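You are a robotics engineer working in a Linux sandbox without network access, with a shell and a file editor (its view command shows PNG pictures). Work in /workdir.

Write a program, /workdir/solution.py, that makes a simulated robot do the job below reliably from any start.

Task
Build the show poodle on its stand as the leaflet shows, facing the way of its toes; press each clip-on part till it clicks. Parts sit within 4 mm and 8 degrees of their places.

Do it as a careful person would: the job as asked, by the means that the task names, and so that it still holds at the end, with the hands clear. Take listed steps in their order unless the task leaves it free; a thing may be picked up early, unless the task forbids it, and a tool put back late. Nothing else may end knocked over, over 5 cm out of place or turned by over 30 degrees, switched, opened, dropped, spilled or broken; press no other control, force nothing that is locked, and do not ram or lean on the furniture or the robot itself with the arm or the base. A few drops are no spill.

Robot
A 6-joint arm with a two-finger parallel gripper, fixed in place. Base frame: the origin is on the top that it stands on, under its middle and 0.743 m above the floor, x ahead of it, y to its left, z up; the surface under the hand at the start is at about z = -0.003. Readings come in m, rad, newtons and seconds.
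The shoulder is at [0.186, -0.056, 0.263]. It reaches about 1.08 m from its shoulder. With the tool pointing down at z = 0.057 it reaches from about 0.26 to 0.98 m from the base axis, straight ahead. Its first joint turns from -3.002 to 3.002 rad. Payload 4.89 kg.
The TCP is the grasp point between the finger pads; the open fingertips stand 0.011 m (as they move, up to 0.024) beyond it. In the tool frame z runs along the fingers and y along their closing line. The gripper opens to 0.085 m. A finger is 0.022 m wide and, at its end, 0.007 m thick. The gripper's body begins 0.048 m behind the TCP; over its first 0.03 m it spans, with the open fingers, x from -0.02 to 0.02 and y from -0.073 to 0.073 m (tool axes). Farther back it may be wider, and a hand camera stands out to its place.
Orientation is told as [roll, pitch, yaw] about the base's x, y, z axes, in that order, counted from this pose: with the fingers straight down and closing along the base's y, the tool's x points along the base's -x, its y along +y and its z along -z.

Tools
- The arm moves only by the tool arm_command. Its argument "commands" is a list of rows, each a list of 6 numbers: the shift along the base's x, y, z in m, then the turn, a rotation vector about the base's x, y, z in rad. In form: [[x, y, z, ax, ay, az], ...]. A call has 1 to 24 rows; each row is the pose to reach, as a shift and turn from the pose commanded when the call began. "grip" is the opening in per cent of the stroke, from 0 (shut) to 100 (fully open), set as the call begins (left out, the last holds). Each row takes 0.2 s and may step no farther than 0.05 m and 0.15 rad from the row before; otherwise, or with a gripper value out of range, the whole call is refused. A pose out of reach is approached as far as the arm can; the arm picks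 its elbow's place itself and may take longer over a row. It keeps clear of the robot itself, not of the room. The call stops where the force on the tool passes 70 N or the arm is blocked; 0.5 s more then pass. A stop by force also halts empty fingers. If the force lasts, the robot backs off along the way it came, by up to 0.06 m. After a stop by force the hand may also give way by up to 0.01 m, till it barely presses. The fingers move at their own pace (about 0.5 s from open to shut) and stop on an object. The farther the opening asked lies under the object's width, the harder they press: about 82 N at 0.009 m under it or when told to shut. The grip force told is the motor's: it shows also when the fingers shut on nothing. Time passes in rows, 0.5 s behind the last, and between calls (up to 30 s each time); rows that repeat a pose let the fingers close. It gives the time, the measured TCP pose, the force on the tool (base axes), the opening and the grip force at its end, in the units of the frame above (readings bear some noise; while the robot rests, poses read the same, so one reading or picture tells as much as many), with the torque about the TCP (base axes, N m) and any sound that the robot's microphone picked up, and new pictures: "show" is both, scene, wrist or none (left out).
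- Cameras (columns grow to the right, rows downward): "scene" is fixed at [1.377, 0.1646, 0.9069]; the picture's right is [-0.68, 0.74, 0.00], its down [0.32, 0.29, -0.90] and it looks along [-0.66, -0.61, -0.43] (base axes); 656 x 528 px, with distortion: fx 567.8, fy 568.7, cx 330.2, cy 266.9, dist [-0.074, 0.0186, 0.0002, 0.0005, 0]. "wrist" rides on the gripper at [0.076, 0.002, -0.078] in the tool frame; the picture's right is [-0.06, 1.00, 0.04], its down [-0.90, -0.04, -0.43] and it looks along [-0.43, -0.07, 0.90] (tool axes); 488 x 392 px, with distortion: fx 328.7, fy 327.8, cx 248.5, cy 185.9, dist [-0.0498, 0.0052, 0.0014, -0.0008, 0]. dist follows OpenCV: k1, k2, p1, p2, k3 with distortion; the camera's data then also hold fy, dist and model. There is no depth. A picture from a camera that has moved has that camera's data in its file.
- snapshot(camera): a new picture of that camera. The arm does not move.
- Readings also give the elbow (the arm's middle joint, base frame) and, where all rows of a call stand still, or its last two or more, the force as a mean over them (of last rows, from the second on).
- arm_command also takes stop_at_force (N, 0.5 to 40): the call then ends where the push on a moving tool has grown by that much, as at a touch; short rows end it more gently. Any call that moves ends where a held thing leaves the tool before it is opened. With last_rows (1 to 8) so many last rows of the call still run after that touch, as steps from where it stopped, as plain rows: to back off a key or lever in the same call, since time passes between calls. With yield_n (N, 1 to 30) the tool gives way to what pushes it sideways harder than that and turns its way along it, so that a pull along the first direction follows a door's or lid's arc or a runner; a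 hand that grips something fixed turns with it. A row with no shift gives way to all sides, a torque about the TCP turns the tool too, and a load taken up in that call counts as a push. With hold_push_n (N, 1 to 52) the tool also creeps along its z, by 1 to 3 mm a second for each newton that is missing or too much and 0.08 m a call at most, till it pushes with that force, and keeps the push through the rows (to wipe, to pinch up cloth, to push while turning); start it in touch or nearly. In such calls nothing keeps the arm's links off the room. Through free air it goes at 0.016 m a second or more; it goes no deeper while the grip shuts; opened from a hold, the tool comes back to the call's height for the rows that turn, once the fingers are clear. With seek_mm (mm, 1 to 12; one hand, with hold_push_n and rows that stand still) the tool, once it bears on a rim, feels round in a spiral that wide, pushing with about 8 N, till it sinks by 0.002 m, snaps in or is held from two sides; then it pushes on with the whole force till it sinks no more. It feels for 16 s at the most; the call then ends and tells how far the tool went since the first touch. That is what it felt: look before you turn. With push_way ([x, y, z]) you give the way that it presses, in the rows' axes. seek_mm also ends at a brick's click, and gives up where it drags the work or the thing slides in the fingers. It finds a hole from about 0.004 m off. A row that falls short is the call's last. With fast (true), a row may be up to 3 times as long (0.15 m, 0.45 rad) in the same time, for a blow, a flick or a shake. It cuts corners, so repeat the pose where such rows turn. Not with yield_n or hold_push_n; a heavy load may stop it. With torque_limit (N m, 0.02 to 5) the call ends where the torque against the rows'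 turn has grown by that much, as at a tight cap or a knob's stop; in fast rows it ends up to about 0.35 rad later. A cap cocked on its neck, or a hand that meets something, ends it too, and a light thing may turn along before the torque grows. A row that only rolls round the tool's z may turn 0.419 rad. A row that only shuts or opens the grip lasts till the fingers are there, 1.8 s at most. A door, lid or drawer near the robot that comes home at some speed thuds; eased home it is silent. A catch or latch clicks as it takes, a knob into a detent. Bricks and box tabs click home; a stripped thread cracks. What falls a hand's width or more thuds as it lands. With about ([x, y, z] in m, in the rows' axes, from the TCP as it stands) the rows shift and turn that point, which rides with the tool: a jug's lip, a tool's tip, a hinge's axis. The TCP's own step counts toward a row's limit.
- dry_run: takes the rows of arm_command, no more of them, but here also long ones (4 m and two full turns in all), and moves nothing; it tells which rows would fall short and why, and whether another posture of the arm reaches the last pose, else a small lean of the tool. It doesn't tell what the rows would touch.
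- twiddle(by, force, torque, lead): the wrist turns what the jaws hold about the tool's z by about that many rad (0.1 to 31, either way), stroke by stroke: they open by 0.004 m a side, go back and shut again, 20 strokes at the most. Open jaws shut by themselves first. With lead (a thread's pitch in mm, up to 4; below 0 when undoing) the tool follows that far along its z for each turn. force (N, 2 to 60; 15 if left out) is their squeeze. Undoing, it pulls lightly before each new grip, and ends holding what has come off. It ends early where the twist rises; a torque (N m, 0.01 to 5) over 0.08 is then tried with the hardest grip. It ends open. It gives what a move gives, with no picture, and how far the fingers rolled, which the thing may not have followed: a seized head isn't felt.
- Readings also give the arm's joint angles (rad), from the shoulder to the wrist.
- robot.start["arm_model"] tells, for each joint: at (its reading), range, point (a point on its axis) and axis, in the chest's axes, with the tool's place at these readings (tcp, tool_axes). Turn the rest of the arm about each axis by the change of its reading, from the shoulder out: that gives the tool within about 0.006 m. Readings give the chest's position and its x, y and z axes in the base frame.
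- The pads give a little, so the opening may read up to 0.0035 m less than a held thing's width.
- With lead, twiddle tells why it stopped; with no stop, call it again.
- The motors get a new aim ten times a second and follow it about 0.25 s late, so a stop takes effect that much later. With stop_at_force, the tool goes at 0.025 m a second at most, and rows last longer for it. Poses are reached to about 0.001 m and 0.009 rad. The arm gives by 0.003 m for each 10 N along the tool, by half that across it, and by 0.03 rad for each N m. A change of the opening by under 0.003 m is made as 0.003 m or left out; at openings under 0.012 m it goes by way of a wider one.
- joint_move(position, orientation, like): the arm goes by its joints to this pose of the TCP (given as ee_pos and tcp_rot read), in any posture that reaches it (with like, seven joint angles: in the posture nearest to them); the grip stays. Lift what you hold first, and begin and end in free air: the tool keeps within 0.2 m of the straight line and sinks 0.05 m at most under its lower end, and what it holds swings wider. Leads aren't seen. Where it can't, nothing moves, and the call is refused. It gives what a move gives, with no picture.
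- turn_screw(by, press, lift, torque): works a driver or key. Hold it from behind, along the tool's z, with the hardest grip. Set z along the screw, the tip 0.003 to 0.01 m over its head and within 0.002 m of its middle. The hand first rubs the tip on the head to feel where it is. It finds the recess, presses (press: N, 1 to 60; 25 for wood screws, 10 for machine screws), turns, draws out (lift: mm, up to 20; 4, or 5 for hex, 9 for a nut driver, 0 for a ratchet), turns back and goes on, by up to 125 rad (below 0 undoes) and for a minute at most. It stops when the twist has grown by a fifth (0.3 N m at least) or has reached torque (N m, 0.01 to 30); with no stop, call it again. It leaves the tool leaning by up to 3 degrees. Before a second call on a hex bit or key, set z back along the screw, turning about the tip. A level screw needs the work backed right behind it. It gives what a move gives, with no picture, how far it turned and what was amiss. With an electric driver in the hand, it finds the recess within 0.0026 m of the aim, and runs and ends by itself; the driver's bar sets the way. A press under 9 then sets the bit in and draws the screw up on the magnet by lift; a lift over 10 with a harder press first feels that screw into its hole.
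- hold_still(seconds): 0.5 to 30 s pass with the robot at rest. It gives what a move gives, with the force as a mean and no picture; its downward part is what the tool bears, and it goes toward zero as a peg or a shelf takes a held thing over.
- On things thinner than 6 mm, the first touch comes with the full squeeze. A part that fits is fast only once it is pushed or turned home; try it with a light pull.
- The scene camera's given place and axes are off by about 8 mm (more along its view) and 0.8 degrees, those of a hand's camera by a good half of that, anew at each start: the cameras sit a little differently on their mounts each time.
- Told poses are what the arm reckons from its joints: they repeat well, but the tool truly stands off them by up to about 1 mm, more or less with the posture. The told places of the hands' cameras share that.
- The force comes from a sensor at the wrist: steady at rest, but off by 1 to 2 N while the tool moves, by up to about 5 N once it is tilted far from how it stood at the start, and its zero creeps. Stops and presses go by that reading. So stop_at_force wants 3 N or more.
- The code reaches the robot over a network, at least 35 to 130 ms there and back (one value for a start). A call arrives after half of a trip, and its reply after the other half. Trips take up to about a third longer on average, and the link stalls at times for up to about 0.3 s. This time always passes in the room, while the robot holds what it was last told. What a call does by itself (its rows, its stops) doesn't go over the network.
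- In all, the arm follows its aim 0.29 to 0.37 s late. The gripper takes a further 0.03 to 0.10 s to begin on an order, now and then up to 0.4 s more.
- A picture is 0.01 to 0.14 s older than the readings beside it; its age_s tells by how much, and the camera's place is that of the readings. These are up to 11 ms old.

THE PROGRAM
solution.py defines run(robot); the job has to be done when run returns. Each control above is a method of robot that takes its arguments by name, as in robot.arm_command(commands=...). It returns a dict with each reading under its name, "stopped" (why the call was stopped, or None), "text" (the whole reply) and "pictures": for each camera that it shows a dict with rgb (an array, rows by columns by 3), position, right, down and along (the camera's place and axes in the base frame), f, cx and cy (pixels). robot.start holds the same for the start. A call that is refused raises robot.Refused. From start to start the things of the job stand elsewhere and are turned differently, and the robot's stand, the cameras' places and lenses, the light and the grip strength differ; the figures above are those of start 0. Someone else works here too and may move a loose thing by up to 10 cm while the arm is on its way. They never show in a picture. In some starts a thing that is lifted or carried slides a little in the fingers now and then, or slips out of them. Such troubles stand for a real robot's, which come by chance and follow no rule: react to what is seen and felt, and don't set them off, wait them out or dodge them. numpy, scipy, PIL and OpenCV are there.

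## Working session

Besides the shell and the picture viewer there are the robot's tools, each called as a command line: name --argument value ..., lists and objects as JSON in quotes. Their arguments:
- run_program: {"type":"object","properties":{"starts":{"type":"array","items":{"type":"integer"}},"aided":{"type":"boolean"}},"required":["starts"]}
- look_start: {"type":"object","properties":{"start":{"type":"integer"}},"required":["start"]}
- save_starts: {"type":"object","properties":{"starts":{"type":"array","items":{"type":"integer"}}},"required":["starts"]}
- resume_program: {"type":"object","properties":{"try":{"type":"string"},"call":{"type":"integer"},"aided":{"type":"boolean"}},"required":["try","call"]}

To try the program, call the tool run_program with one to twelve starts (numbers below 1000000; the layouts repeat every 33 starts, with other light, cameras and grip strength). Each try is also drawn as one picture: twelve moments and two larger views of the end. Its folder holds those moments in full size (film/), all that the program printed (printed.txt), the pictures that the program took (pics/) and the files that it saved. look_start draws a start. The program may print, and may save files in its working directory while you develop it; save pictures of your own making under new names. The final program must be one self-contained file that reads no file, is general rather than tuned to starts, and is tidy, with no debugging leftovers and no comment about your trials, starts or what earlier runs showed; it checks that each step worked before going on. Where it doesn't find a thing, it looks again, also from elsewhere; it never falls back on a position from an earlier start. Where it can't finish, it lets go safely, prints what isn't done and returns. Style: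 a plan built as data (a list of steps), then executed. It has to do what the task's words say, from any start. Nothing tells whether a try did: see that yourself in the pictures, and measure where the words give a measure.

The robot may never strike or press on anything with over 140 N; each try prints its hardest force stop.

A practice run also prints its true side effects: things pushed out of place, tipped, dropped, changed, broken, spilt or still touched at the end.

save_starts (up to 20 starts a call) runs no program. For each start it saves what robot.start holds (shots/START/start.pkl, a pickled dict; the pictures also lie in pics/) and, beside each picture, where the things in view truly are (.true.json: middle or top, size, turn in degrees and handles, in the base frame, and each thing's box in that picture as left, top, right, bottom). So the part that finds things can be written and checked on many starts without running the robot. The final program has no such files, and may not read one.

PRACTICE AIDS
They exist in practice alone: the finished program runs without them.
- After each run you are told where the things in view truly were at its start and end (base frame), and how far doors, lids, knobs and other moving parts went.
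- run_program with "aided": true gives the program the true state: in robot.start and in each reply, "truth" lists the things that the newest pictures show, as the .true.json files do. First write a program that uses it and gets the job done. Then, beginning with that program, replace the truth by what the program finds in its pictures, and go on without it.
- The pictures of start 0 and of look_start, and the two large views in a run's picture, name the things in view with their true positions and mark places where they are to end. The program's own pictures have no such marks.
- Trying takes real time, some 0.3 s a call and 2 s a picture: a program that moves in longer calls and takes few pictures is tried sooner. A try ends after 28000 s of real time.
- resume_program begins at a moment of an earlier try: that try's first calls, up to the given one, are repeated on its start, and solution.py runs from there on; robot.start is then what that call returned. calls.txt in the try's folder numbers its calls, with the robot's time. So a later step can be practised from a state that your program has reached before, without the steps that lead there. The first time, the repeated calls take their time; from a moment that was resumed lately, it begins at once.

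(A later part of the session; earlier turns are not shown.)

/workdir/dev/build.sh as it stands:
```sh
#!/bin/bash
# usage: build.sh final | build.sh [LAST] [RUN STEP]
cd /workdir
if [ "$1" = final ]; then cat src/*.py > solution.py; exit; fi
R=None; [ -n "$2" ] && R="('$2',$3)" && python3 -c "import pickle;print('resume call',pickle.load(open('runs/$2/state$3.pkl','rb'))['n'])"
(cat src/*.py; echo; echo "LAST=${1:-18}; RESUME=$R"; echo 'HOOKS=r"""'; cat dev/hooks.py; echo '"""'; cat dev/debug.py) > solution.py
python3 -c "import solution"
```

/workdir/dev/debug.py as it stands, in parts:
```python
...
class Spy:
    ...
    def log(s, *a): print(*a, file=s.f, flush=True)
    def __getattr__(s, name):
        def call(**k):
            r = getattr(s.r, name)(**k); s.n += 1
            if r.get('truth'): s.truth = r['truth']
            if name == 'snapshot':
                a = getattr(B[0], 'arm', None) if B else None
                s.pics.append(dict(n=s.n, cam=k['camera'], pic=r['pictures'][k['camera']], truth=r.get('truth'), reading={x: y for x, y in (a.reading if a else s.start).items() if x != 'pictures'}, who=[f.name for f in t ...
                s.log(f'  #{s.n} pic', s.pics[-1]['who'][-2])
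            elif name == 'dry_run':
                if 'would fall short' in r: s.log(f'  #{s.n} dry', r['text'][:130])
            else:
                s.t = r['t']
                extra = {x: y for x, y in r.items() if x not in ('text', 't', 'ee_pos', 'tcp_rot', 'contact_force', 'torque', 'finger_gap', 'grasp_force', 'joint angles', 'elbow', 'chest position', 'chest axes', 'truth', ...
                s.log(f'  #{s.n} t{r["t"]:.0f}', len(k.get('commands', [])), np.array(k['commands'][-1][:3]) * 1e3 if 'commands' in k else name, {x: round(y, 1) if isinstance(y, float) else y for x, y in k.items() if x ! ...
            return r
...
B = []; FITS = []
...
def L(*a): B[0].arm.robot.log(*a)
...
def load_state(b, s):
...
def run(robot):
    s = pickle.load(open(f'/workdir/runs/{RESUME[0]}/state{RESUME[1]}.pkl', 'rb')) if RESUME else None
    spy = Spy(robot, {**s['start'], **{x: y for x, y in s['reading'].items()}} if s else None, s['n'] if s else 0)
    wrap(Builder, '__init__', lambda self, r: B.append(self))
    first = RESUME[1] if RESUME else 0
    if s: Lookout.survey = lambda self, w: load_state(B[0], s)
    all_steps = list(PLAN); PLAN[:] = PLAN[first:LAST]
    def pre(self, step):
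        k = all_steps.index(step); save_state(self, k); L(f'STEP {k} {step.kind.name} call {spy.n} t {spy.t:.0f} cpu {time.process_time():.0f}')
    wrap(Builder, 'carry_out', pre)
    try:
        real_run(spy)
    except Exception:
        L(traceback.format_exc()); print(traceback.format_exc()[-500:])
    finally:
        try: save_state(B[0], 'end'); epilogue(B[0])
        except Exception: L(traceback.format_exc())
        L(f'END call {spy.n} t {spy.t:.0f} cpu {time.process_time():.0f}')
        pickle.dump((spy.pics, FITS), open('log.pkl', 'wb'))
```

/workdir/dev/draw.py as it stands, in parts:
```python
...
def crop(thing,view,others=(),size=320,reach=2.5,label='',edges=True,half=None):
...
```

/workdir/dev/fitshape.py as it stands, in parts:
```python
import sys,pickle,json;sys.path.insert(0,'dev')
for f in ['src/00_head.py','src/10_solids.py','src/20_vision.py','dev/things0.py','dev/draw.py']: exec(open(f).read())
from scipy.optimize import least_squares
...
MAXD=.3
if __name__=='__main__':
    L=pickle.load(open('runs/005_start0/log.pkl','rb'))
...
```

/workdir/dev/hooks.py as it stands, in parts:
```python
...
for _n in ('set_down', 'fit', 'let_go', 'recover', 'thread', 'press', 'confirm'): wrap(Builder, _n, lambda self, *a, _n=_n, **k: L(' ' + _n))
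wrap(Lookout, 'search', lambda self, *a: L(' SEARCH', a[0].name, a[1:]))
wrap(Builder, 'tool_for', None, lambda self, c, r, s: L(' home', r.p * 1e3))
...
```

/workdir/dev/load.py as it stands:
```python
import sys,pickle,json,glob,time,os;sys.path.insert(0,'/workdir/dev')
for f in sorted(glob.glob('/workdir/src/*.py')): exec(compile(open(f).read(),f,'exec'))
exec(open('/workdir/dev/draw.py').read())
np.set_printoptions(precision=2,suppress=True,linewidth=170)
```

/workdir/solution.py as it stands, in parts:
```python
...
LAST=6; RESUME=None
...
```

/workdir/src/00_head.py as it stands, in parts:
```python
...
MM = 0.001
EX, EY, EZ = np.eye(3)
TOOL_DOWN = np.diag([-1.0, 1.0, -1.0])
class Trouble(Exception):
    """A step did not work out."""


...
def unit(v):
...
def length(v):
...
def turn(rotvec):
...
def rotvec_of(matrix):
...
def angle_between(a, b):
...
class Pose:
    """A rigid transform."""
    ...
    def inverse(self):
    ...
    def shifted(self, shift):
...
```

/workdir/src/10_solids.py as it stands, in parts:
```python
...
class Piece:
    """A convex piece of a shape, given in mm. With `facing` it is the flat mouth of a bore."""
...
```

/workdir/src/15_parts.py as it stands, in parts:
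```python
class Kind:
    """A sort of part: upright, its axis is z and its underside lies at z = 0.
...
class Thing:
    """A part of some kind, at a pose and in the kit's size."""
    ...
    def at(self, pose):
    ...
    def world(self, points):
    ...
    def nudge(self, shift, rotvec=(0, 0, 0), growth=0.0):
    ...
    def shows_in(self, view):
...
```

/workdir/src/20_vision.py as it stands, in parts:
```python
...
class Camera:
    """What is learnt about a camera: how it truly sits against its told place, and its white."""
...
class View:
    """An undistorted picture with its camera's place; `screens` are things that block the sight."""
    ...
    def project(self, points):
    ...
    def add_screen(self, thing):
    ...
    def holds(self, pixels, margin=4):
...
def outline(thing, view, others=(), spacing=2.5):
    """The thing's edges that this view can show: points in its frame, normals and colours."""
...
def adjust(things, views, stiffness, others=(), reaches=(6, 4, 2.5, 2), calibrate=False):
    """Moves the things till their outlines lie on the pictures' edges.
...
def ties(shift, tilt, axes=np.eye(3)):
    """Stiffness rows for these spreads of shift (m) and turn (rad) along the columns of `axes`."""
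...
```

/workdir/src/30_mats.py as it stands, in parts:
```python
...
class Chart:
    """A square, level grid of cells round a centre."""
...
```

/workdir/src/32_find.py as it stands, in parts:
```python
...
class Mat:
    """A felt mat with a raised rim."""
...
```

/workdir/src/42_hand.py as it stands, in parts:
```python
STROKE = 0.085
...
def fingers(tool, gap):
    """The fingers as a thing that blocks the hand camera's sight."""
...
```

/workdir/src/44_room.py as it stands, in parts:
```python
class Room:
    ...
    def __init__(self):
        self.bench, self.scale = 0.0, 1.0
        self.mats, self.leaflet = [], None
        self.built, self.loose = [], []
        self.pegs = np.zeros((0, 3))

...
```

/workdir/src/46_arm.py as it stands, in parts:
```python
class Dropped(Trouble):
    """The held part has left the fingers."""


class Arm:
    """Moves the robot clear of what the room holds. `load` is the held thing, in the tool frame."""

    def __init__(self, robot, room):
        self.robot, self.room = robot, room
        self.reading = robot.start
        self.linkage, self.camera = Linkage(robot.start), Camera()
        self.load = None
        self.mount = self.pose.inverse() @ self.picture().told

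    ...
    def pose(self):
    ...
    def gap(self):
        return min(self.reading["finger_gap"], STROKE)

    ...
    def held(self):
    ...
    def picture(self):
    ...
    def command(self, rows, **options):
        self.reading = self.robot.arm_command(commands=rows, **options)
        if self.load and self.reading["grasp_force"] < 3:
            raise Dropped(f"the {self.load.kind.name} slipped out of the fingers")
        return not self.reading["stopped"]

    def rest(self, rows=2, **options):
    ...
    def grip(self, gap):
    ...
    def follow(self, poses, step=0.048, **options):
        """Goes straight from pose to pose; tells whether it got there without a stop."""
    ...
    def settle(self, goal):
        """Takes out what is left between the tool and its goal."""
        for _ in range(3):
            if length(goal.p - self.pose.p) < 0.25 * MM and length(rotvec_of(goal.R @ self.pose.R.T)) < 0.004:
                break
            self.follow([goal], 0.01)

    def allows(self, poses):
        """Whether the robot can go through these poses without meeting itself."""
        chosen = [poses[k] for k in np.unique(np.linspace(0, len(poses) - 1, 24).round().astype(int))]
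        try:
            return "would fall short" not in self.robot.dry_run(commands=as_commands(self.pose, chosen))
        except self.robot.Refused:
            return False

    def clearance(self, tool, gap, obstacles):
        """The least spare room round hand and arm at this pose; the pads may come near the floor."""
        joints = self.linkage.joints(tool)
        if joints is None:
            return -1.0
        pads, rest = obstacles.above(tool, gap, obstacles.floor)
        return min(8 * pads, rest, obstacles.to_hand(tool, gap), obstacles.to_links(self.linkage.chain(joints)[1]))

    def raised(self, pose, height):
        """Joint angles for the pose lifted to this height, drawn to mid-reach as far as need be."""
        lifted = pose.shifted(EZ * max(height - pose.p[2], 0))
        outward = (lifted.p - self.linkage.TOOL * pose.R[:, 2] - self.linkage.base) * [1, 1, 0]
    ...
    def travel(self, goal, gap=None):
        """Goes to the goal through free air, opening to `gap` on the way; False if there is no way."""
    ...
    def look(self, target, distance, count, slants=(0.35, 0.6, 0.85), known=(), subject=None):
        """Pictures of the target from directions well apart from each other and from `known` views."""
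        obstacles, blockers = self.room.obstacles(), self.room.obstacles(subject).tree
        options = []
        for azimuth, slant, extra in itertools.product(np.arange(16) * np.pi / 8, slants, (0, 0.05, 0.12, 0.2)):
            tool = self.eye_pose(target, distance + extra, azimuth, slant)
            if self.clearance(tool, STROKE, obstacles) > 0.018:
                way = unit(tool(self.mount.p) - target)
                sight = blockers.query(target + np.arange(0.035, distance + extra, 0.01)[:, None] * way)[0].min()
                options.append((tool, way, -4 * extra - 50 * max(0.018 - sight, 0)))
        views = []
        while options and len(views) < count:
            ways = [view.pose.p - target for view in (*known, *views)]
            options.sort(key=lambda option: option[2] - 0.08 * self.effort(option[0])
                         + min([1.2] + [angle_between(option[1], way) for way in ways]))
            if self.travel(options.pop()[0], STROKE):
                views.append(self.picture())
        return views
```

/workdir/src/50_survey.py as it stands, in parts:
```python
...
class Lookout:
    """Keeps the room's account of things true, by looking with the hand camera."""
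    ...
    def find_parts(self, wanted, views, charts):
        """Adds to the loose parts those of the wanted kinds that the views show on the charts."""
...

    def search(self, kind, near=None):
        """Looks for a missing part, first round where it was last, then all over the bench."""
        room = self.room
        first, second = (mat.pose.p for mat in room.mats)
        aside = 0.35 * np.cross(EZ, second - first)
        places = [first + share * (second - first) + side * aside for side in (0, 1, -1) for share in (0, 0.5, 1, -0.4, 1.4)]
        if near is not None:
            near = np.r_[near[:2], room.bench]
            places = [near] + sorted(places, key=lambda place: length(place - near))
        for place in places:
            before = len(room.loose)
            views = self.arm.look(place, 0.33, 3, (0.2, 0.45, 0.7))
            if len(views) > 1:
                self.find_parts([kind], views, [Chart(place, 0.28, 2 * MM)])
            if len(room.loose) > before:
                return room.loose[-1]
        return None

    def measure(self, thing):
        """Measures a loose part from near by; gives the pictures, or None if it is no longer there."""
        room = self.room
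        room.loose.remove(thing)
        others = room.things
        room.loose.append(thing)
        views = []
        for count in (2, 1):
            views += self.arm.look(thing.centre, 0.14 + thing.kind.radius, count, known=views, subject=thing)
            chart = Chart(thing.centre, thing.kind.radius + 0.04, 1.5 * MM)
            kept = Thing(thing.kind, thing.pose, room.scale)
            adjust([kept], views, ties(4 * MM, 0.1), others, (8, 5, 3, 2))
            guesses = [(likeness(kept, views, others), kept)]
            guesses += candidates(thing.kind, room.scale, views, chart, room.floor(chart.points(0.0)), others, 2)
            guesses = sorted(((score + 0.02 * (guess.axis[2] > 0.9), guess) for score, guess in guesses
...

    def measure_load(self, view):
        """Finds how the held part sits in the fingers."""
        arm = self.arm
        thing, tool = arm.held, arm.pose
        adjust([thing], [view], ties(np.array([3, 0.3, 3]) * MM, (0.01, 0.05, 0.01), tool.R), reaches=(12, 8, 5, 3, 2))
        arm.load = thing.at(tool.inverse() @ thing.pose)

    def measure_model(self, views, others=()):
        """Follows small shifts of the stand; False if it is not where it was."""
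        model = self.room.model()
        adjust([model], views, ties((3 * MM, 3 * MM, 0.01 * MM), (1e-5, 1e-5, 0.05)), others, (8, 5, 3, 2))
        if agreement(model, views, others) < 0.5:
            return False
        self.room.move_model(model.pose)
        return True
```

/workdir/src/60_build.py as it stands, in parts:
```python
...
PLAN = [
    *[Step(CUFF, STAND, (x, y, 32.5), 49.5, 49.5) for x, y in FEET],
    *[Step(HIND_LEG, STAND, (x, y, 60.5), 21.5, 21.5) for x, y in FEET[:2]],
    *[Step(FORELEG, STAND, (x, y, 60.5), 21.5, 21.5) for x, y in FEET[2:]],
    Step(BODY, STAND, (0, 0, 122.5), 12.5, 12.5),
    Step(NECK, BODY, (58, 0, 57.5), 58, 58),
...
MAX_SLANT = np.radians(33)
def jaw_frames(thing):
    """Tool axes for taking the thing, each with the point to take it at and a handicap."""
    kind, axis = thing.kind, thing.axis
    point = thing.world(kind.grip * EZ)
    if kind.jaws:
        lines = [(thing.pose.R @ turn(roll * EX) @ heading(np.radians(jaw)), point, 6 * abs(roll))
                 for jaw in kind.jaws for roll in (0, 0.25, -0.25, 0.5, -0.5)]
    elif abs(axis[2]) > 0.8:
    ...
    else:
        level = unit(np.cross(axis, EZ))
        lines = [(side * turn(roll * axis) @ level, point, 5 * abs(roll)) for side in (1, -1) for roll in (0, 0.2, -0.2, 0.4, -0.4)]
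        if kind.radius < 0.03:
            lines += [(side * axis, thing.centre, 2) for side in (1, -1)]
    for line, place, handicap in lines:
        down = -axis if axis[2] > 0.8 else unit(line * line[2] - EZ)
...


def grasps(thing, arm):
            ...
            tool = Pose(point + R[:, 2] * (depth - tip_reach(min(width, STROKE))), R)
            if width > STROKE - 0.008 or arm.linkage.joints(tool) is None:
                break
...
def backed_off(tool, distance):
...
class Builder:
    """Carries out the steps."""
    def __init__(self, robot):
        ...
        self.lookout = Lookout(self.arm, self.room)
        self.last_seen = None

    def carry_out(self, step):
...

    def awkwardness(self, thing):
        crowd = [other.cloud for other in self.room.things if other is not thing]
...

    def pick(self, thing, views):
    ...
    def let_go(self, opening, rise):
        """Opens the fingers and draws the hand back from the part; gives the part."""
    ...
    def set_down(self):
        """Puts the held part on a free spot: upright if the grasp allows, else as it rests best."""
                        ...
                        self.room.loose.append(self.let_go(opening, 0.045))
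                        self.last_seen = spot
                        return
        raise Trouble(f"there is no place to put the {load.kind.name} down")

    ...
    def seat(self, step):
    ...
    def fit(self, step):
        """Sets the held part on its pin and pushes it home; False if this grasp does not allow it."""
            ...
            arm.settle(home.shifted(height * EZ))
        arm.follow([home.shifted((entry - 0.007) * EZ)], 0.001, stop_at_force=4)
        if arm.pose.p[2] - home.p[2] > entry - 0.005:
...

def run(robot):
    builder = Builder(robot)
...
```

```bash
cd /workdir && python3 - <<'EOF'
import re
def sub(path, old, new):
    s=open(path).read(); assert s.count(old)==1,(path,old,s.count(old)); open(path,'w').write(s.replace(old,new))
open('dev/ed.py','w').write('''def sub(path, old, new):
    path='/workdir/'+path
    s=open(path).read(); assert s.count(old)==1,(path,old,s.count(old)); open(path,'w').write(s.replace(old,new))
def between(path, first, last, new):
    "replace from `first` up to (not including) `last`"
    path='/workdir/'+path
    s=open(path).read(); assert s.count(first)==1,(path,first,s.count(first)); a=s.index(first); b=s.index(last,a+1) if last else len(s); open(path,'w').write(s[:a]+new+s[b:])
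''')
exec(open('dev/ed.py').read())
sub('src/46_arm.py','''        self.load = None
        self.mount''','''        self.load, self.clicks = None, 0
        self.mount''')
sub('src/46_arm.py','''        self.reading = self.robot.arm_command(commands=rows, **options)
''','''        self.reading = self.robot.arm_command(commands=rows, **options)
        self.clicks += any(sound in str(self.reading.get("heard")) for sound in ("snap", "click"))
''')
sub('src/46_arm.py','''        for _ in range(3):
            if length(goal.p - self.pose.p) < 0.25 * MM and length(rotvec_of(goal.R @ self.pose.R.T)) < 0.004:
                break
            self.follow([goal], 0.01)
''','''        for _ in range(3):
            if length(goal.p - self.pose.p) < 0.5 * MM and length(rotvec_of(goal.R @ self.pose.R.T)) < 0.005:
                break
            self.follow([goal], 0.01)

    def shift(self, shift):
        self.follow([self.pose.shifted(shift)], 0.01)

    def push(self, idle, force, lowest):
        """Pushes straight down, bit by bit, up to this force over the `idle` reading or till it clicks."""
        clicks = self.clicks
        for _ in range(25):
            felt = self.force - idle
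            if self.clicks > clicks or felt[2] > force or self.pose.p[2] < lowest:
                break
            self.shift(self.GIVE * np.r_[felt[:2], -np.clip(force - felt[2], 3, 7)])

    def ease(self, idle):
        """Gives way till hardly any force is left on the tool."""
        for _ in range(4):
            if length(self.force - idle) < 2.5:
                break
            self.shift(self.GIVE * (self.force - idle))
''')
sub('src/46_arm.py','''    def __init__(self, robot, room):
        self.robot, self.room''','''    GIVE = np.array([0.15, 0.15, 0.38]) * MM  # for each newton

    def __init__(self, robot, room):
        self.robot, self.room''')
between('src/50_survey.py','''    def measure_load''','''    def measure_model''','''    def measure_load(self, view):
        """Finds how the held part sits in the fingers. Its range counts only along with a shift that shows."""
        arm = self.arm
        thing, tool = arm.held, arm.pose
        adjust([thing], [view], ties(np.array([3, 0.3, 3]) * MM, (0.01, 0.05, 0.01), tool.R), reaches=(12, 8, 5, 3, 2))
        shift, sight = thing.centre - arm.held.centre, unit(thing.centre - view.pose.p)
        limit = 1.5 * length(np.cross(shift, sight))
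        thing.nudge(sight * (np.clip(shift @ sight, -limit, limit) - shift @ sight))
        arm.load = thing.at(tool.inverse() @ thing.pose)

''')
between('src/60_build.py','''        arm.follow([home.shifted((entry - 0.007) * EZ)]''','''def run(''','''        idle, clicks = arm.force, arm.clicks
        arm.follow([home.shifted((entry - 0.008) * EZ)], 0.0015, stop_at_force=6)
        if arm.pose.p[2] - home.p[2] > entry - 0.005:
            arm.rest(4, hold_push_n=8, seek_mm=4, push_way=[0, 0, -1])
        for _ in range(4):
            arm.ease(idle)
            above = arm.pose.p[2] - home.p[2] - 0.002
            if above < 0.002:
                break
            arm.follow([arm.pose.shifted(-above * EZ)], 0.003, stop_at_force=12)
        arm.push(idle, 55 if step.kind.clips else 3, home.p[2] - 0.006)
        arm.ease(idle)
        thing = self.let_go(opening, 0.05)
        thing.pose = self.seat(step)
        room.built.append(thing)
        return True


''')
sub('dev/debug.py','''    if s: Lookout.survey = lambda self, w: load_state(B[0], s)
    all_steps = list(PLAN); PLAN[:] = PLAN[first:LAST]''','''    all_steps = list(PLAN); PLAN[:] = PLAN[first:LAST]
    _sv = Lookout.survey
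    Lookout.survey = (lambda self, w: load_state(B[0], s)) if s else (lambda self, w: _sv(self, [x.kind for x in all_steps]))''')
sub('dev/debug.py','''and not x.startswith('joints allow') and y is not None}''','''and not x.startswith(('joints allow', 'stopped in', 'mean force')) and y is not None}
                if 'changed by as much' in str(extra.get('stopped')): extra['stopped'] = extra['stopped'][11:17] + 'force\'''')
EOF
dev/build.sh 18
```

```text
(no output)
```

run_program --starts '[0,1]' --aided true

```text
start 0: the program ran to its end; ended at 795 s after 506 calls; force stops 0; side effects: none; picture: runs/009_start0/film.png
truly, at the start (base frame, m): poodle stand middle [0.265, -0.501, 0.035], turned -64.0 degrees; ankle cuff middle [0.19, -0.93, 0.01], turned -118.0 degrees; ankle cuff middle [0.286, -0.845, 0.018], turned -71.0 degrees; ankle cuff middle [0.185, -0.82, 0.018], turned -35.0 degrees; ankle cuff middle [0.254, -0.68, 0.018], turned -95.0 degrees; poodle body middle [0.348, -0.786, 0.055], turned 0.0 degrees; poodle neck middle [0.395, -0.321, 0.024], turned -88.0 degrees; mane ring middle [0.439, -0.197, 0.015], turned -165.0 degrees; model collar middle [0.288, -0.176, 0.01], turned -2.0 degrees; foreleg middle [0.192, -0.648, 0.016], turned -112.0 degrees; foreleg middle [0.093, -0.749, 0.007], turned -102.0 degrees; hind leg middle [0.159, -0.793, 0.018], turned -61.0 degrees; hind leg middle [0.05, -0.856, 0.01], turned -46.0 degrees; poodle head middle [0.342, -0.24, 0.029], turned -20.0 degrees; poodle ear middle [0.171, -0.181, 0.008], turned -29.0 degrees; poodle ear middle [0.322, -0.319, 0.015], turned 55.0 degrees
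truly, at the end (base frame, m): poodle stand middle [0.265, -0.501, 0.035], turned -64.0 degrees; ankle cuff middle [0.226, -0.462, 0.04], turned 36.0 degrees; ankle cuff middle [0.272, -0.554, 0.04], turned -103.0 degrees; ankle cuff middle [0.302, -0.54, 0.04], turned 63.0 degrees; ankle cuff middle [0.257, -0.448, 0.04], turned -129.0 degrees; poodle body middle [0.348, -0.786, 0.055], turned 0.0 degrees; poodle neck middle [0.395, -0.321, 0.024], turned -88.0 degrees; mane ring middle [0.439, -0.197, 0.015], turned -165.0 degrees; model collar middle [0.288, -0.176, 0.01], turned -2.0 degrees; foreleg middle [0.302, -0.54, 0.088], turned 2.0 degrees; foreleg middle [0.093, -0.749, 0.007], turned -102.0 degrees; hind leg middle [0.257, -0.448, 0.088], turned -15.0 degrees; hind leg middle [0.227, -0.463, 0.088], turned -12.0 degrees; poodle head middle [0.342, -0.24, 0.029], turned -20.0 degrees; poodle ear middle [0.171, -0.181, 0.008], turned -29.0 degrees; poodle ear middle [0.322, -0.319, 0.015], turned 55.0 degrees
there is no way to take the foreleg
ne 1645, in run
    real_run(spy)
    ~~~~~~~~^^^^^
  File "solution.py", line 1532, in run
    builder.carry_out(step)
    ~~~~~~~~~~~~~~~~~^^^^^^
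  File "solution.py", line 1613, in g
    r = f(self, *a, **k)
  File "solution.py", line 1382, in carry_out
    self.pick(*self.choose(step.kind))
    ~~~~~~~~~^^^^^^^^^^^^^^^^^^^^^^^^^
  File "solution.py", line 1417, in pick
    raise Trouble(f"there is no way to take the {thing.kind.name}")
<run_path>.Trouble: there is no way to take the foreleg

start 1: the program ran to its end; ended at 155 s after 81 calls; force stops 0; side effects: none; picture: runs/009_start1/film.png
truly, at the start (base frame, m): poodle stand middle [0.376, -0.517, 0.032], turned -166.0 degrees; ankle cuff middle [0.273, -0.874, 0.015], turned -123.0 degrees; ankle cuff middle [0.28, -0.821, 0.015], turned -141.0 degrees; ankle cuff middle [0.346, -0.794, 0.015], turned 155.0 degrees; ankle cuff middle [0.363, -0.741, 0.015], turned 115.0 degrees; poodle body middle [0.43, -0.82, 0.056], turned -123.0 degrees; poodle neck middle [0.493, -0.2, 0.022], turned -173.0 degrees; mane ring middle [0.546, -0.202, 0.013], turned 128.0 degrees; model collar middle [0.508, -0.306, 0.007], turned -95.0 degrees; foreleg middle [0.237, -0.681, 0.004], turned 142.0 degrees; foreleg middle [0.31, -0.66, 0.008], turned 151.0 degrees; hind leg middle [0.248, -0.76, 0.015], turned -32.0 degrees; hind leg middle [0.182, -0.738, 0.007], turned 71.0 degrees; poodle head middle [0.417, -0.32, 0.026], turned -141.0 degrees; poodle ear middle [0.25, -0.239, 0.005], turned 28.0 degrees; poodle ear middle [0.313, -0.277, 0.02], turned -165.0 degrees
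truly, at the end (base frame, m): poodle stand middle [0.376, -0.517, 0.032], turned -166.0 degrees; ankle cuff middle [0.273, -0.874, 0.015], turned -123.0 degrees; ankle cuff middle [0.28, -0.821, 0.015], turned -141.0 degrees; ankle cuff middle [0.346, -0.794, 0.015], turned 155.0 degrees; ankle cuff middle [0.296, -0.758, 0.015], turned 118.0 degrees; poodle body middle [0.43, -0.82, 0.056], turned -123.0 degrees; poodle neck middle [0.493, -0.2, 0.022], turned -173.0 degrees; mane ring middle [0.546, -0.202, 0.013], turned 128.0 degrees; model collar middle [0.508, -0.306, 0.007], turned -95.0 degrees; foreleg middle [0.237, -0.681, 0.004], turned 142.0 degrees; foreleg middle [0.31, -0.66, 0.008], turned 151.0 degrees; hind leg middle [0.248, -0.76, 0.015], turned -32.0 degrees; hind leg middle [0.182, -0.738, 0.007], turned 71.0 degrees; poodle head middle [0.417, -0.32, 0.026], turned -141.0 degrees; poodle ear middle [0.25, -0.239, 0.005], turned 28.0 degrees; poodle ear middle [0.313, -0.277, 0.02], turned -165.0 degrees
the ankle cuff has moved

  File "solution.py", line 1645, in run
    real_run(spy)
    ~~~~~~~~^^^^^
  File "solution.py", line 1532, in run
    builder.carry_out(step)
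    ~~~~~~~~~~~~~~~~~^^^^^^
  File "solution.py", line 1613, in g
    r = f(self, *a, **k)
  File "solution.py", line 1382, in carry_out
    self.pick(*self.choose(step.kind))
    ~~~~~~~~~^^^^^^^^^^^^^^^^^^^^^^^^^
  File "solution.py", line 1422, in pick
    raise Trouble(f"the {thing.kind.name} has moved")
<run_path>.Trouble: the ankle cuff has moved
```

```bash
cd /workdir && awk '/SURVEY/,/STEP 0/' runs/009_start0/trace.txt | cut -c1-150; awk '/STEP 6 /,/Traceback/' runs/009_start0/trace.txt | awk '/ fit/,0' | grep -v " pic " | cut -c1-175
cat > dev/show.py <<'EOF'
# usage: show.py RUN out.png  spec...   spec: N (call number: whole picture with all outlines) or Nc (crop on the thing fitted after it)
exec(open('/workdir/dev/load.py').read())
KINDS={k.name:k for k in list(globals().values()) if isinstance(k,Kind)}
def undump(d): return Thing(KINDS[d[0]],Pose(d[1],d[2]),d[3])
def getrun(run):
    pics,fits=pickle.load(open(f'/workdir/runs/{run}/log.pkl','rb')); s=pickle.load(open(f'/workdir/runs/{run}/state0.pkl','rb')) if os.path.exists(f'/workdir/runs/{run}/state0.pkl') else pickle.load(open(sorted(glob.glob(f'/workdir/runs/{run}/state*.pkl'))[0],'rb'))
    cam=Camera(); cam.correction,cam.white=Pose(*s['cam'][:2]),s['cam'][2]
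    V={}
    for p in pics:
        if p['cam']!='wrist': continue
        v=View(p['pic'],cam); r=p['reading']; v.tool=Pose(r['ee_pos'],Rotation.from_euler('xyz',r['tcp_rot']).as_matrix()@TOOL_DOWN); v.add_screen(fingers(v.tool,min(r['finger_gap'],STROKE))); v.truth=p['truth']; v.who=p['who']; v.n=p['n']; V[p['n']]=v
    return V,fits
class Fake:
    Refused=Exception
    def __init__(s,start): s.start=start
    def snapshot(s,**k): return s.start
    def dry_run(s,**k): return {}
def getstate(run,k):
    s=pickle.load(open(f'/workdir/runs/{run}/state{k}.pkl','rb')); b=Builder(Fake(s['start'])); b.arm.reading=s['reading']; b.arm.mount=Pose(*s['mount'])
    r = b.room; r.bench, r.scale, r.pegs = s['bench'], s['scale'], s['pegs']
    for p, R, h in s['mats']:
        m = Mat.__new__(Mat); m.pose, m.half = Pose(p, R), h; r.mats.append(m)
    r.leaflet = Thing(Kind('leaflet', [Piece(s['leaf'][0] / MM, 'steel')]), Pose(*s['leaf'][1:]))
    r.built, r.loose = [undump(d) for d in s['built']], [undump(d) for d in s['loose']]
    b.arm.camera.correction, b.arm.camera.white = Pose(*s['cam'][:2]), s['cam'][2]
    return b
def whole(v,things,pegs=(),k=1.5):
    im=cv2.resize((255*(v.rgb.clip(0,255)/255)**.8)[...,::-1].astype(np.uint8),None,fx=k,fy=k,interpolation=cv2.INTER_CUBIC)
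    f=lambda p:tuple(int(round(x*16)) for x in (p+.5)*k-.5)
    for t in things:
        if t.shows_in(v):
            for p in v.project(t.world(outline(t,v,things,4)[0])): cv2.circle(im,f(p),10,(255,60,0),-1,16,4)
    if len(pegs):
        P=v.project(pegs)
        for p in P[v.holds(P)]: cv2.circle(im,f(p),10,(0,0,255),-1,16,4)
    cv2.putText(im,str(v.n),(3,14),0,.5,(0,255,255)); return im
if __name__=='__main__':
    V,fits=getrun(sys.argv[1]); ims=[]
    for a in sys.argv[3:]:
        n=int(a.rstrip('cr')); f=next((f for f in fits if f[0]>=n and f[1]!='survey'),fits[-1]); t=undump(f[2]); o=[undump(d) for d in f[3]]
        ims.append(crop(t,V[n],o,label=f'{n} {f[1]} {t.kind.name}') if a[-1]=='c' else whole(V[n],[] if a[-1]=='r' else [t]+o))
    cols=4 if ims[0].shape[1]==320 else 2
    h=max(i.shape[0] for i in ims);w=max(i.shape[1] for i in ims);cols=min(cols,len(ims));M=np.zeros((h*-(-len(ims)//cols),w*cols,3),np.uint8)
    for j,i in enumerate(ims): M[j//cols*h:j//cols*h+i.shape[0],j%cols*w:j%cols*w+i.shape[1]]=i
    cv2.imwrite(sys.argv[2],M)
EOF
awk '/STEP 7 /,/Traceback/' runs/009_start0/trace.txt | grep " pic "
```

```text
SURVEY scale 0.9325 bench -2.9 corr [-1.1 -0.3 -1. ] [-0.04, 0.51, -0.19] 18 parts 10 pegs
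   s stand [ 264.8 -501.6   36.8] tilt 0 err [-0.2 -0.6  1.8] truetilt 0
   s topknot [ 445.4 -265.7   18. ] tilt 2 
   s ankle cuff [ 185.3 -820.2   18.4] tilt 1 err [ 0.3 -0.2  0.4] truetilt 0
   s hind leg [ 158.8 -793.5   17.9] tilt 82 err [-0.2 -0.5 -0.1] truetilt 82
   s ear [ 321.9 -319.8   15.2] tilt 97 err [-0.1 -0.8  0.2] truetilt 99
   s neck [ 394.9 -322.1   24.1] tilt 0 err [-0.1 -1.1  0.1] truetilt 0
   s ankle cuff [ 254.3 -680.2   18.5] tilt 0 err [ 0.3 -0.2  0.5] truetilt 0
   s mane ring [ 439.5 -197.4   14.8] tilt 1 err [ 0.5 -0.4 -0.2] truetilt 0
   s tail [ 366.9 -186.7   10.5] tilt 91 
   s ankle cuff [ 190.5 -930.9   10.6] tilt 1 err [ 0.5 -0.9  0.6] truetilt 0
   s foreleg [  92.8 -749.3    7.1] tilt 87 err [-0.2 -0.3  0.1] truetilt 88
   s head [ 343.6 -241.2   29.2] tilt 0 err [ 1.6 -1.2  0.2] truetilt 0
   s collar [ 288.  -176.4   10.4] tilt 0 err [ 0.  -0.4  0.4] truetilt 0
   s foreleg [ 192.6 -649.4   16.3] tilt 93 err [ 0.6 -1.4  0.3] truetilt 92
   s ear [ 171.2 -181.3    7.7] tilt 89 err [ 0.2 -0.3 -0.3] truetilt 85
   s pompom [ 265.7 -251.1   16. ] tilt 0 
   s hind leg [  50.2 -857.    10.6] tilt 82 err [ 0.2 -1.   0.6] truetilt 82
   s body [ 348.  -786.2   55.9] tilt 5 err [-0.  -0.2  0.9] truetilt 4
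   s ankle cuff [ 285.8 -845.8   19. ] tilt 89 err [-0.2 -0.8  1. ] truetilt 0
STEP 0 ankle cuff call 53 t 80 cpu 40
 fit
  #446 t733 8 [-89.4 -35.4  46.4]  -> [ 302.2 -540.6  150.9] F [0.1, -0.6, -0.3] gap 20.0/63 
 load d [-0.2  0.2  0.2] base d [-0.4  0.2  0.2] rot [-0.  -0.2 -0. ] slant 1.0 agree 0.88 err [-0.2  1.1 -1.1] truetilt 1
 model d [ 0.   0.2 -0. ] yaw -0.07 agree 0.93 True err [-0.4 -0.3  1.8] truetilt 0
 home [ 302.8 -540.4  116.3]
  #448 t735 3 [  0.6   0.2 -10.6]  -> [ 303.4 -540.7  140.5] F [-0.3, -0.2, -0.4] gap 20.0/63 
  #449 t736 2 [-0.6  0.3 -0.2]  -> [ 302.8 -540.1  140.5] F [-0.1, 0.0, -0.2] gap 20.0/63 
 load d [-0.1 -0.2  0.3] base d [-0.1 -0.2  0.3] rot [ 0.  0. -0.] slant 1.0 agree 0.87 err [-0.4  0.8 -0.8] truetilt 1
 model d [ 0.1  0.1 -0. ] yaw 0.04 agree 0.90 True err [-0.3 -0.2  1.8] truetilt 0
 home [ 302.8 -540.5  116.6]
  #451 t737 2 [-0.  -0.4 -0.8]  -> [ 302.5 -540.4  139.7] F [0.0, 0.3, -0.1] gap 20.0/64 
  #452 t740 9 [  0.3  -0.1 -11. ] {'stop_at_force': 6} -> [ 303.  -540.7  128.8] F [-0.3, 0.7, -0.1] gap 20.0/63 
  #453 t742 5 [  0.    0.  -10.2] {'stop_at_force': 12} -> [ 302.9 -540.3  118.7] F [-0.3, 0.6, 0.0] gap 20.0/63 
  #454 t743 2 [-0.   0.  -2.7]  -> [ 302.8 -540.4  116.7] F [-0.9, 0.6, 3.3] gap 20.0/64 
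  #455 t744 2 [-0.1  0.  -2.7]  -> [ 302.8 -540.4  116.5] F [-0.9, 1.7, 8.0] gap 20.0/63 
  #456 t745 2 [-0.1  0.2 -2.7]  -> [ 302.8 -540.5  116.3] F [-1.3, 3.8, 14.7] gap 20.0/63 
  #457 t746 2 [-0.2  0.5 -2.7]  -> [ 302.8 -539.8  115.5] F [-2.9, 6.0, 19.9] gap 20.0/63 {'heard': 'snap'}
  #458 t747 2 [-0.4  0.9  7.6]  -> [ 302.7 -539.6  115.5] F [1.2, -3.0, 0.0] gap 20.0/63 
  #459 t748 2 [ 0.2 -0.5  0. ]  -> [ 302.7 -539.6  115.5] F [0.9, -2.8, 0.2] gap 20.0/63 
  #460 t750 2 [ 0.1 -0.5  0.1]  -> [ 302.7 -539.6  115.5] F [-0.9, -0.5, -0.2] gap 20.0/63 
 let_go
  #461 t751 3 [0. 0. 0.] {'grip': 37.6} -> [ 302.8 -539.7  115.5] F [-0.1, -0.7, -0.2] gap 32.0/0 
  #462 t753 7 [ 0.3 -0.6 50. ]  -> [ 302.7 -540.9  165.4] F [-0.3, -0.7, -0.6] gap 32.0/0 
STEP 7 foreleg call 462 t 753 cpu 96
  #464 t758 15 [-210.  -222.4  -76.1] {'grip': 100.0} -> [  92.9 -762.9   88.9] F [-0.8, -0.6, 0.0] gap 85.3/0 
  #467 t762 18 [27.  32.9 -5.3] {'grip': 100.0} -> [ 119.8 -729.7   84.1] F [-0.4, -0.9, -1.2] gap 85.3/0 
 measure foreleg [  92.6 -748.9    6.8] moved [-0.2  0.4 -0.3] tilt 87 err [-0.4  0.1 -0.2] truetilt 88 like 0.93 views 2
 grasps 0 [] cpu 0.2
 TROUBLE there is no way to take the foreleg
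Traceback (most recent call last):
```

```bash
cd /workdir && python3 dev/show.py 009_start0 /tmp/a.png 465 468
```

```text
(no output)
```

View /tmp/a.png

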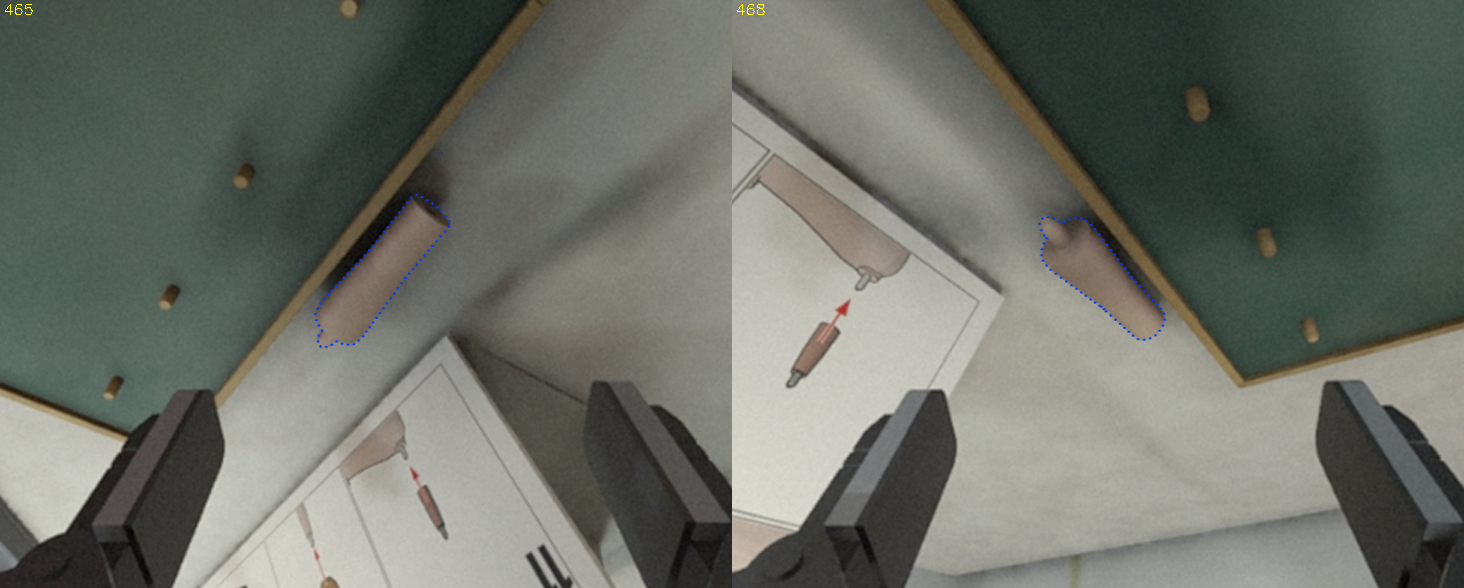

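```bash
cd /workdir && python3 - <<'EOF'
exec(open('dev/ed.py').read())
sub('src/60_build.py','''        lines = [(side * turn(roll * axis) @ level, point, 5 * abs(roll)) for side in (1, -1) for roll in (0, 0.2, -0.2, 0.4, -0.4)]
        if kind.radius < 0.03:
            lines += [(side * axis, thing.centre, 2) for side in (1, -1)]
''','''        lines = [(side * turn(roll * axis) @ level, point + offset * MM * axis, 5 * abs(roll) + 0.3 * abs(offset))
                 for side in (1, -1) for roll in (0, 0.2, -0.2, 0.4, -0.4) for offset in (0, 6, -6)]
        lines += [(side * axis, thing.centre + offset * MM * level, 2 + 0.3 * abs(offset))
                  for side in (1, -1) for offset in (0, 3.5, -3.5, 7, -7)]
''')
sub('src/60_build.py','width > STROKE - 0.008','width > STROKE - 0.005')
between('src/46_arm.py','class Dropped','class Arm','''class Dropped(Trouble):
    """The held part has left the fingers."""

    def __init__(self, thing):
        super().__init__(f"the {thing.kind.name} slipped out of the fingers")
        self.thing = thing


''')
sub('src/46_arm.py','''        if self.load and self.reading["grasp_force"] < 3:
            raise Dropped(f"the {self.load.kind.name} slipped out of the fingers")
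''','''        if self.load and self.reading["grasp_force"] < 3:
            thing, self.load = self.held, None
            raise Dropped(thing)
''')
sub('src/46_arm.py','''            if self.travel(options.pop()[0], STROKE):
                views.append(self.picture())''','''            if self.travel(options.pop()[0], None if self.load else STROKE):
                views.append(self.picture())
                if self.load:
                    views[-1].add_screen(self.held)''')
between('src/60_build.py','''        self.last_seen = None
''','''    def awkwardness''','''        self.failed = []

    def carry_out(self, step):
        """Takes a part, stands it up if need be and fits it; tries again where that goes wrong."""
        arm, reason = self.arm, "it could not be stood upright"
        for _ in range(12):
            try:
                if arm.load:
                    self.set_down()
                self.pick(*self.choose(step.kind))
                if angle_between(arm.load.axis, -EZ) < MAX_SLANT + 0.05 and self.fit(step):
                    return
            except Dropped as dropped:
                reason = dropped
                self.room.missing.append(dropped.thing)
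                arm.grip(arm.gap + 0.025)
                arm.follow([backed_off(arm.pose, 0.04)], 0.01)
            except Trouble as trouble:
                reason = trouble
        raise Trouble(reason)

    def choose(self, kind):
        """A loose part of this kind, freshly measured, with its pictures."""
        for _ in range(6):
            self.lookout.find_missing(kind)
            parts = [thing for thing in self.room.loose if thing.kind is kind]
            if not parts:
                break
            thing = min(parts, key=self.awkwardness)
            views = self.lookout.measure(thing)
            if views:
                return thing, views
        raise Lost(f"no {kind.name} was found")

''')
sub('src/60_build.py','''                        self.last_seen = spot
''','')
sub('src/44_room.py','''        self.built, self.loose = [], []
''','''        self.built, self.loose, self.missing = [], [], []
''')
sub('src/00_head.py','''    """A step did not work out."""
''','''    """Something did not work out; it may be tried again."""


class Lost(Exception):
    """Something that the job needs is nowhere to be seen."""
''')
between('src/50_survey.py','''    def search(''','''    def measure(self''','''    def search(self, kind, places):
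        """Looks at one place after another till a further part of this kind turns up."""
        room = self.room
        for place in places:
            before, place = len(room.loose), np.r_[place[:2], room.bench]
            views = self.arm.look(place, 0.33, 3, (0.2, 0.45, 0.7))
            if len(views) > 1:
                self.find_parts([kind], views, [Chart(place, 0.28, 2 * MM)])
            if len(room.loose) > before:
                return

    def find_missing(self, kind):
        """Looks round where parts have gone missing, and all over the bench if none of this kind is known."""
        room = self.room
        first, second = (mat.pose.p for mat in room.mats)
        near = first
        while room.missing:
            thing = room.missing.pop()
            near = thing.centre
            self.search(thing.kind, [near])
        if not any(thing.kind is kind for thing in room.loose):
            aside = 0.35 * np.cross(EZ, second - first)
            places = [first + share * (second - first) + side * aside for side in (0, 1, -1) for share in (0, 0.5, 1, -0.4, 1.4)]
            self.search(kind, sorted(places, key=lambda place: length(place - near)))

''')
sub('src/50_survey.py','''        room.loose.remove(thing)
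        others = room.things
        room.loose.append(thing)
        views = []''','''        others, views = [other for other in room.things if other is not thing], []''')
sub('src/50_survey.py','''            room.loose.remove(thing)
            return None''','''            room.loose.remove(thing)
            room.missing.append(thing)
            return None''')
sub('dev/hooks.py',"L(' SEARCH', a[0].name, a[1:])","L(' SEARCH', a[0].name, a[1][0] * 1e3, len(a[1]))")
EOF
dev/build.sh 18 009_start0 7
```

```text
resume call 462
```

```bash
cd /workdir && head -4 runs/009_start0/calls.txt | cut -c1-150; grep -n "^46[1-4]" runs/009_start0/calls.txt | cut -c1-150
```

```text
1 0.1 s snapshot
2 2.3 s arm_command
3 2.4 s dry_run
4 7.3 s arm_command
461:461 751.1 s arm_command
462:462 753.3 s arm_command
463:463 753.6 s dry_run
464:464 757.8 s arm_command
```

resume_program --try "009_start0" --call 462 --aided true

```text
start 0: the program ran to its end; ended at 1337 s after 362 calls; force stops 0; side effects: none; picture: runs/010_start0/film.png
truly, at the start (base frame, m): poodle stand middle [0.265, -0.501, 0.035], turned -64.0 degrees; ankle cuff middle [0.19, -0.93, 0.01], turned -118.0 degrees; ankle cuff middle [0.286, -0.845, 0.018], turned -71.0 degrees; ankle cuff middle [0.185, -0.82, 0.018], turned -35.0 degrees; ankle cuff middle [0.254, -0.68, 0.018], turned -95.0 degrees; poodle body middle [0.348, -0.786, 0.055], turned 0.0 degrees; poodle neck middle [0.395, -0.321, 0.024], turned -88.0 degrees; mane ring middle [0.439, -0.197, 0.015], turned -165.0 degrees; model collar middle [0.288, -0.176, 0.01], turned -2.0 degrees; foreleg middle [0.192, -0.648, 0.016], turned -112.0 degrees; foreleg middle [0.093, -0.749, 0.007], turned -102.0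 degrees; hind leg middle [0.159, -0.793, 0.018], turned -61.0 degrees; hind leg middle [0.05, -0.856, 0.01], turned -46.0 degrees; poodle head middle [0.342, -0.24, 0.029], turned -20.0 degrees; poodle ear middle [0.171, -0.181, 0.008], turned -29.0 degrees; poodle ear middle [0.322, -0.319, 0.015], turned 55.0 degrees
truly, at the end (base frame, m): poodle stand middle [0.265, -0.501, 0.035], turned -64.0 degrees; ankle cuff middle [0.226, -0.462, 0.04], turned 36.0 degrees; ankle cuff middle [0.272, -0.554, 0.04], turned -103.0 degrees; ankle cuff middle [0.302, -0.54, 0.04], turned 63.0 degrees; ankle cuff middle [0.257, -0.448, 0.04], turned -129.0 degrees; poodle body middle [0.266, -0.503, 0.165], turned -64.0 degrees; poodle neck middle [0.289, -0.55, 0.184], turned -109.0 degrees; mane ring middle [0.443, -0.198, 0.015], turned -164.0 degrees; model collar middle [0.291, -0.178, 0.01], turned -2.0 degrees; foreleg middle [0.302, -0.54, 0.088], turned 2.0 degrees; foreleg middle [0.272, -0.554, 0.088], turned 22.0 degrees; hind leg middle [0.257, -0.448, 0.088], turned -14.0 degrees; hind leg middle [0.227, -0.463, 0.088], turned -12.0 degrees; poodle head middle [0.345, -0.242, 0.029], turned -20.0 degrees; poodle ear middle [0.171, -0.181, 0.008], turned -29.0 degrees; poodle ear middle [0.324, -0.321, 0.015], turned 55.0 degrees
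Traceback (most recent call last):
  File "solution.py", line 1667, in run
    real_run(spy)
    ~~~~~~~~^^^^^
  File "solution.py", line 1554, in run
    builder.carry_out(step)
    ~~~~~~~~~~~~~~~~~^^^^^^
  File "solution.py", line 1635, in g
    r = f(self, *a, **k)
  File "solution.py", line 1412, in carry_out
    raise Trouble(reason)
<run_path>.Trouble: the fingers did not close on the mane ring
```

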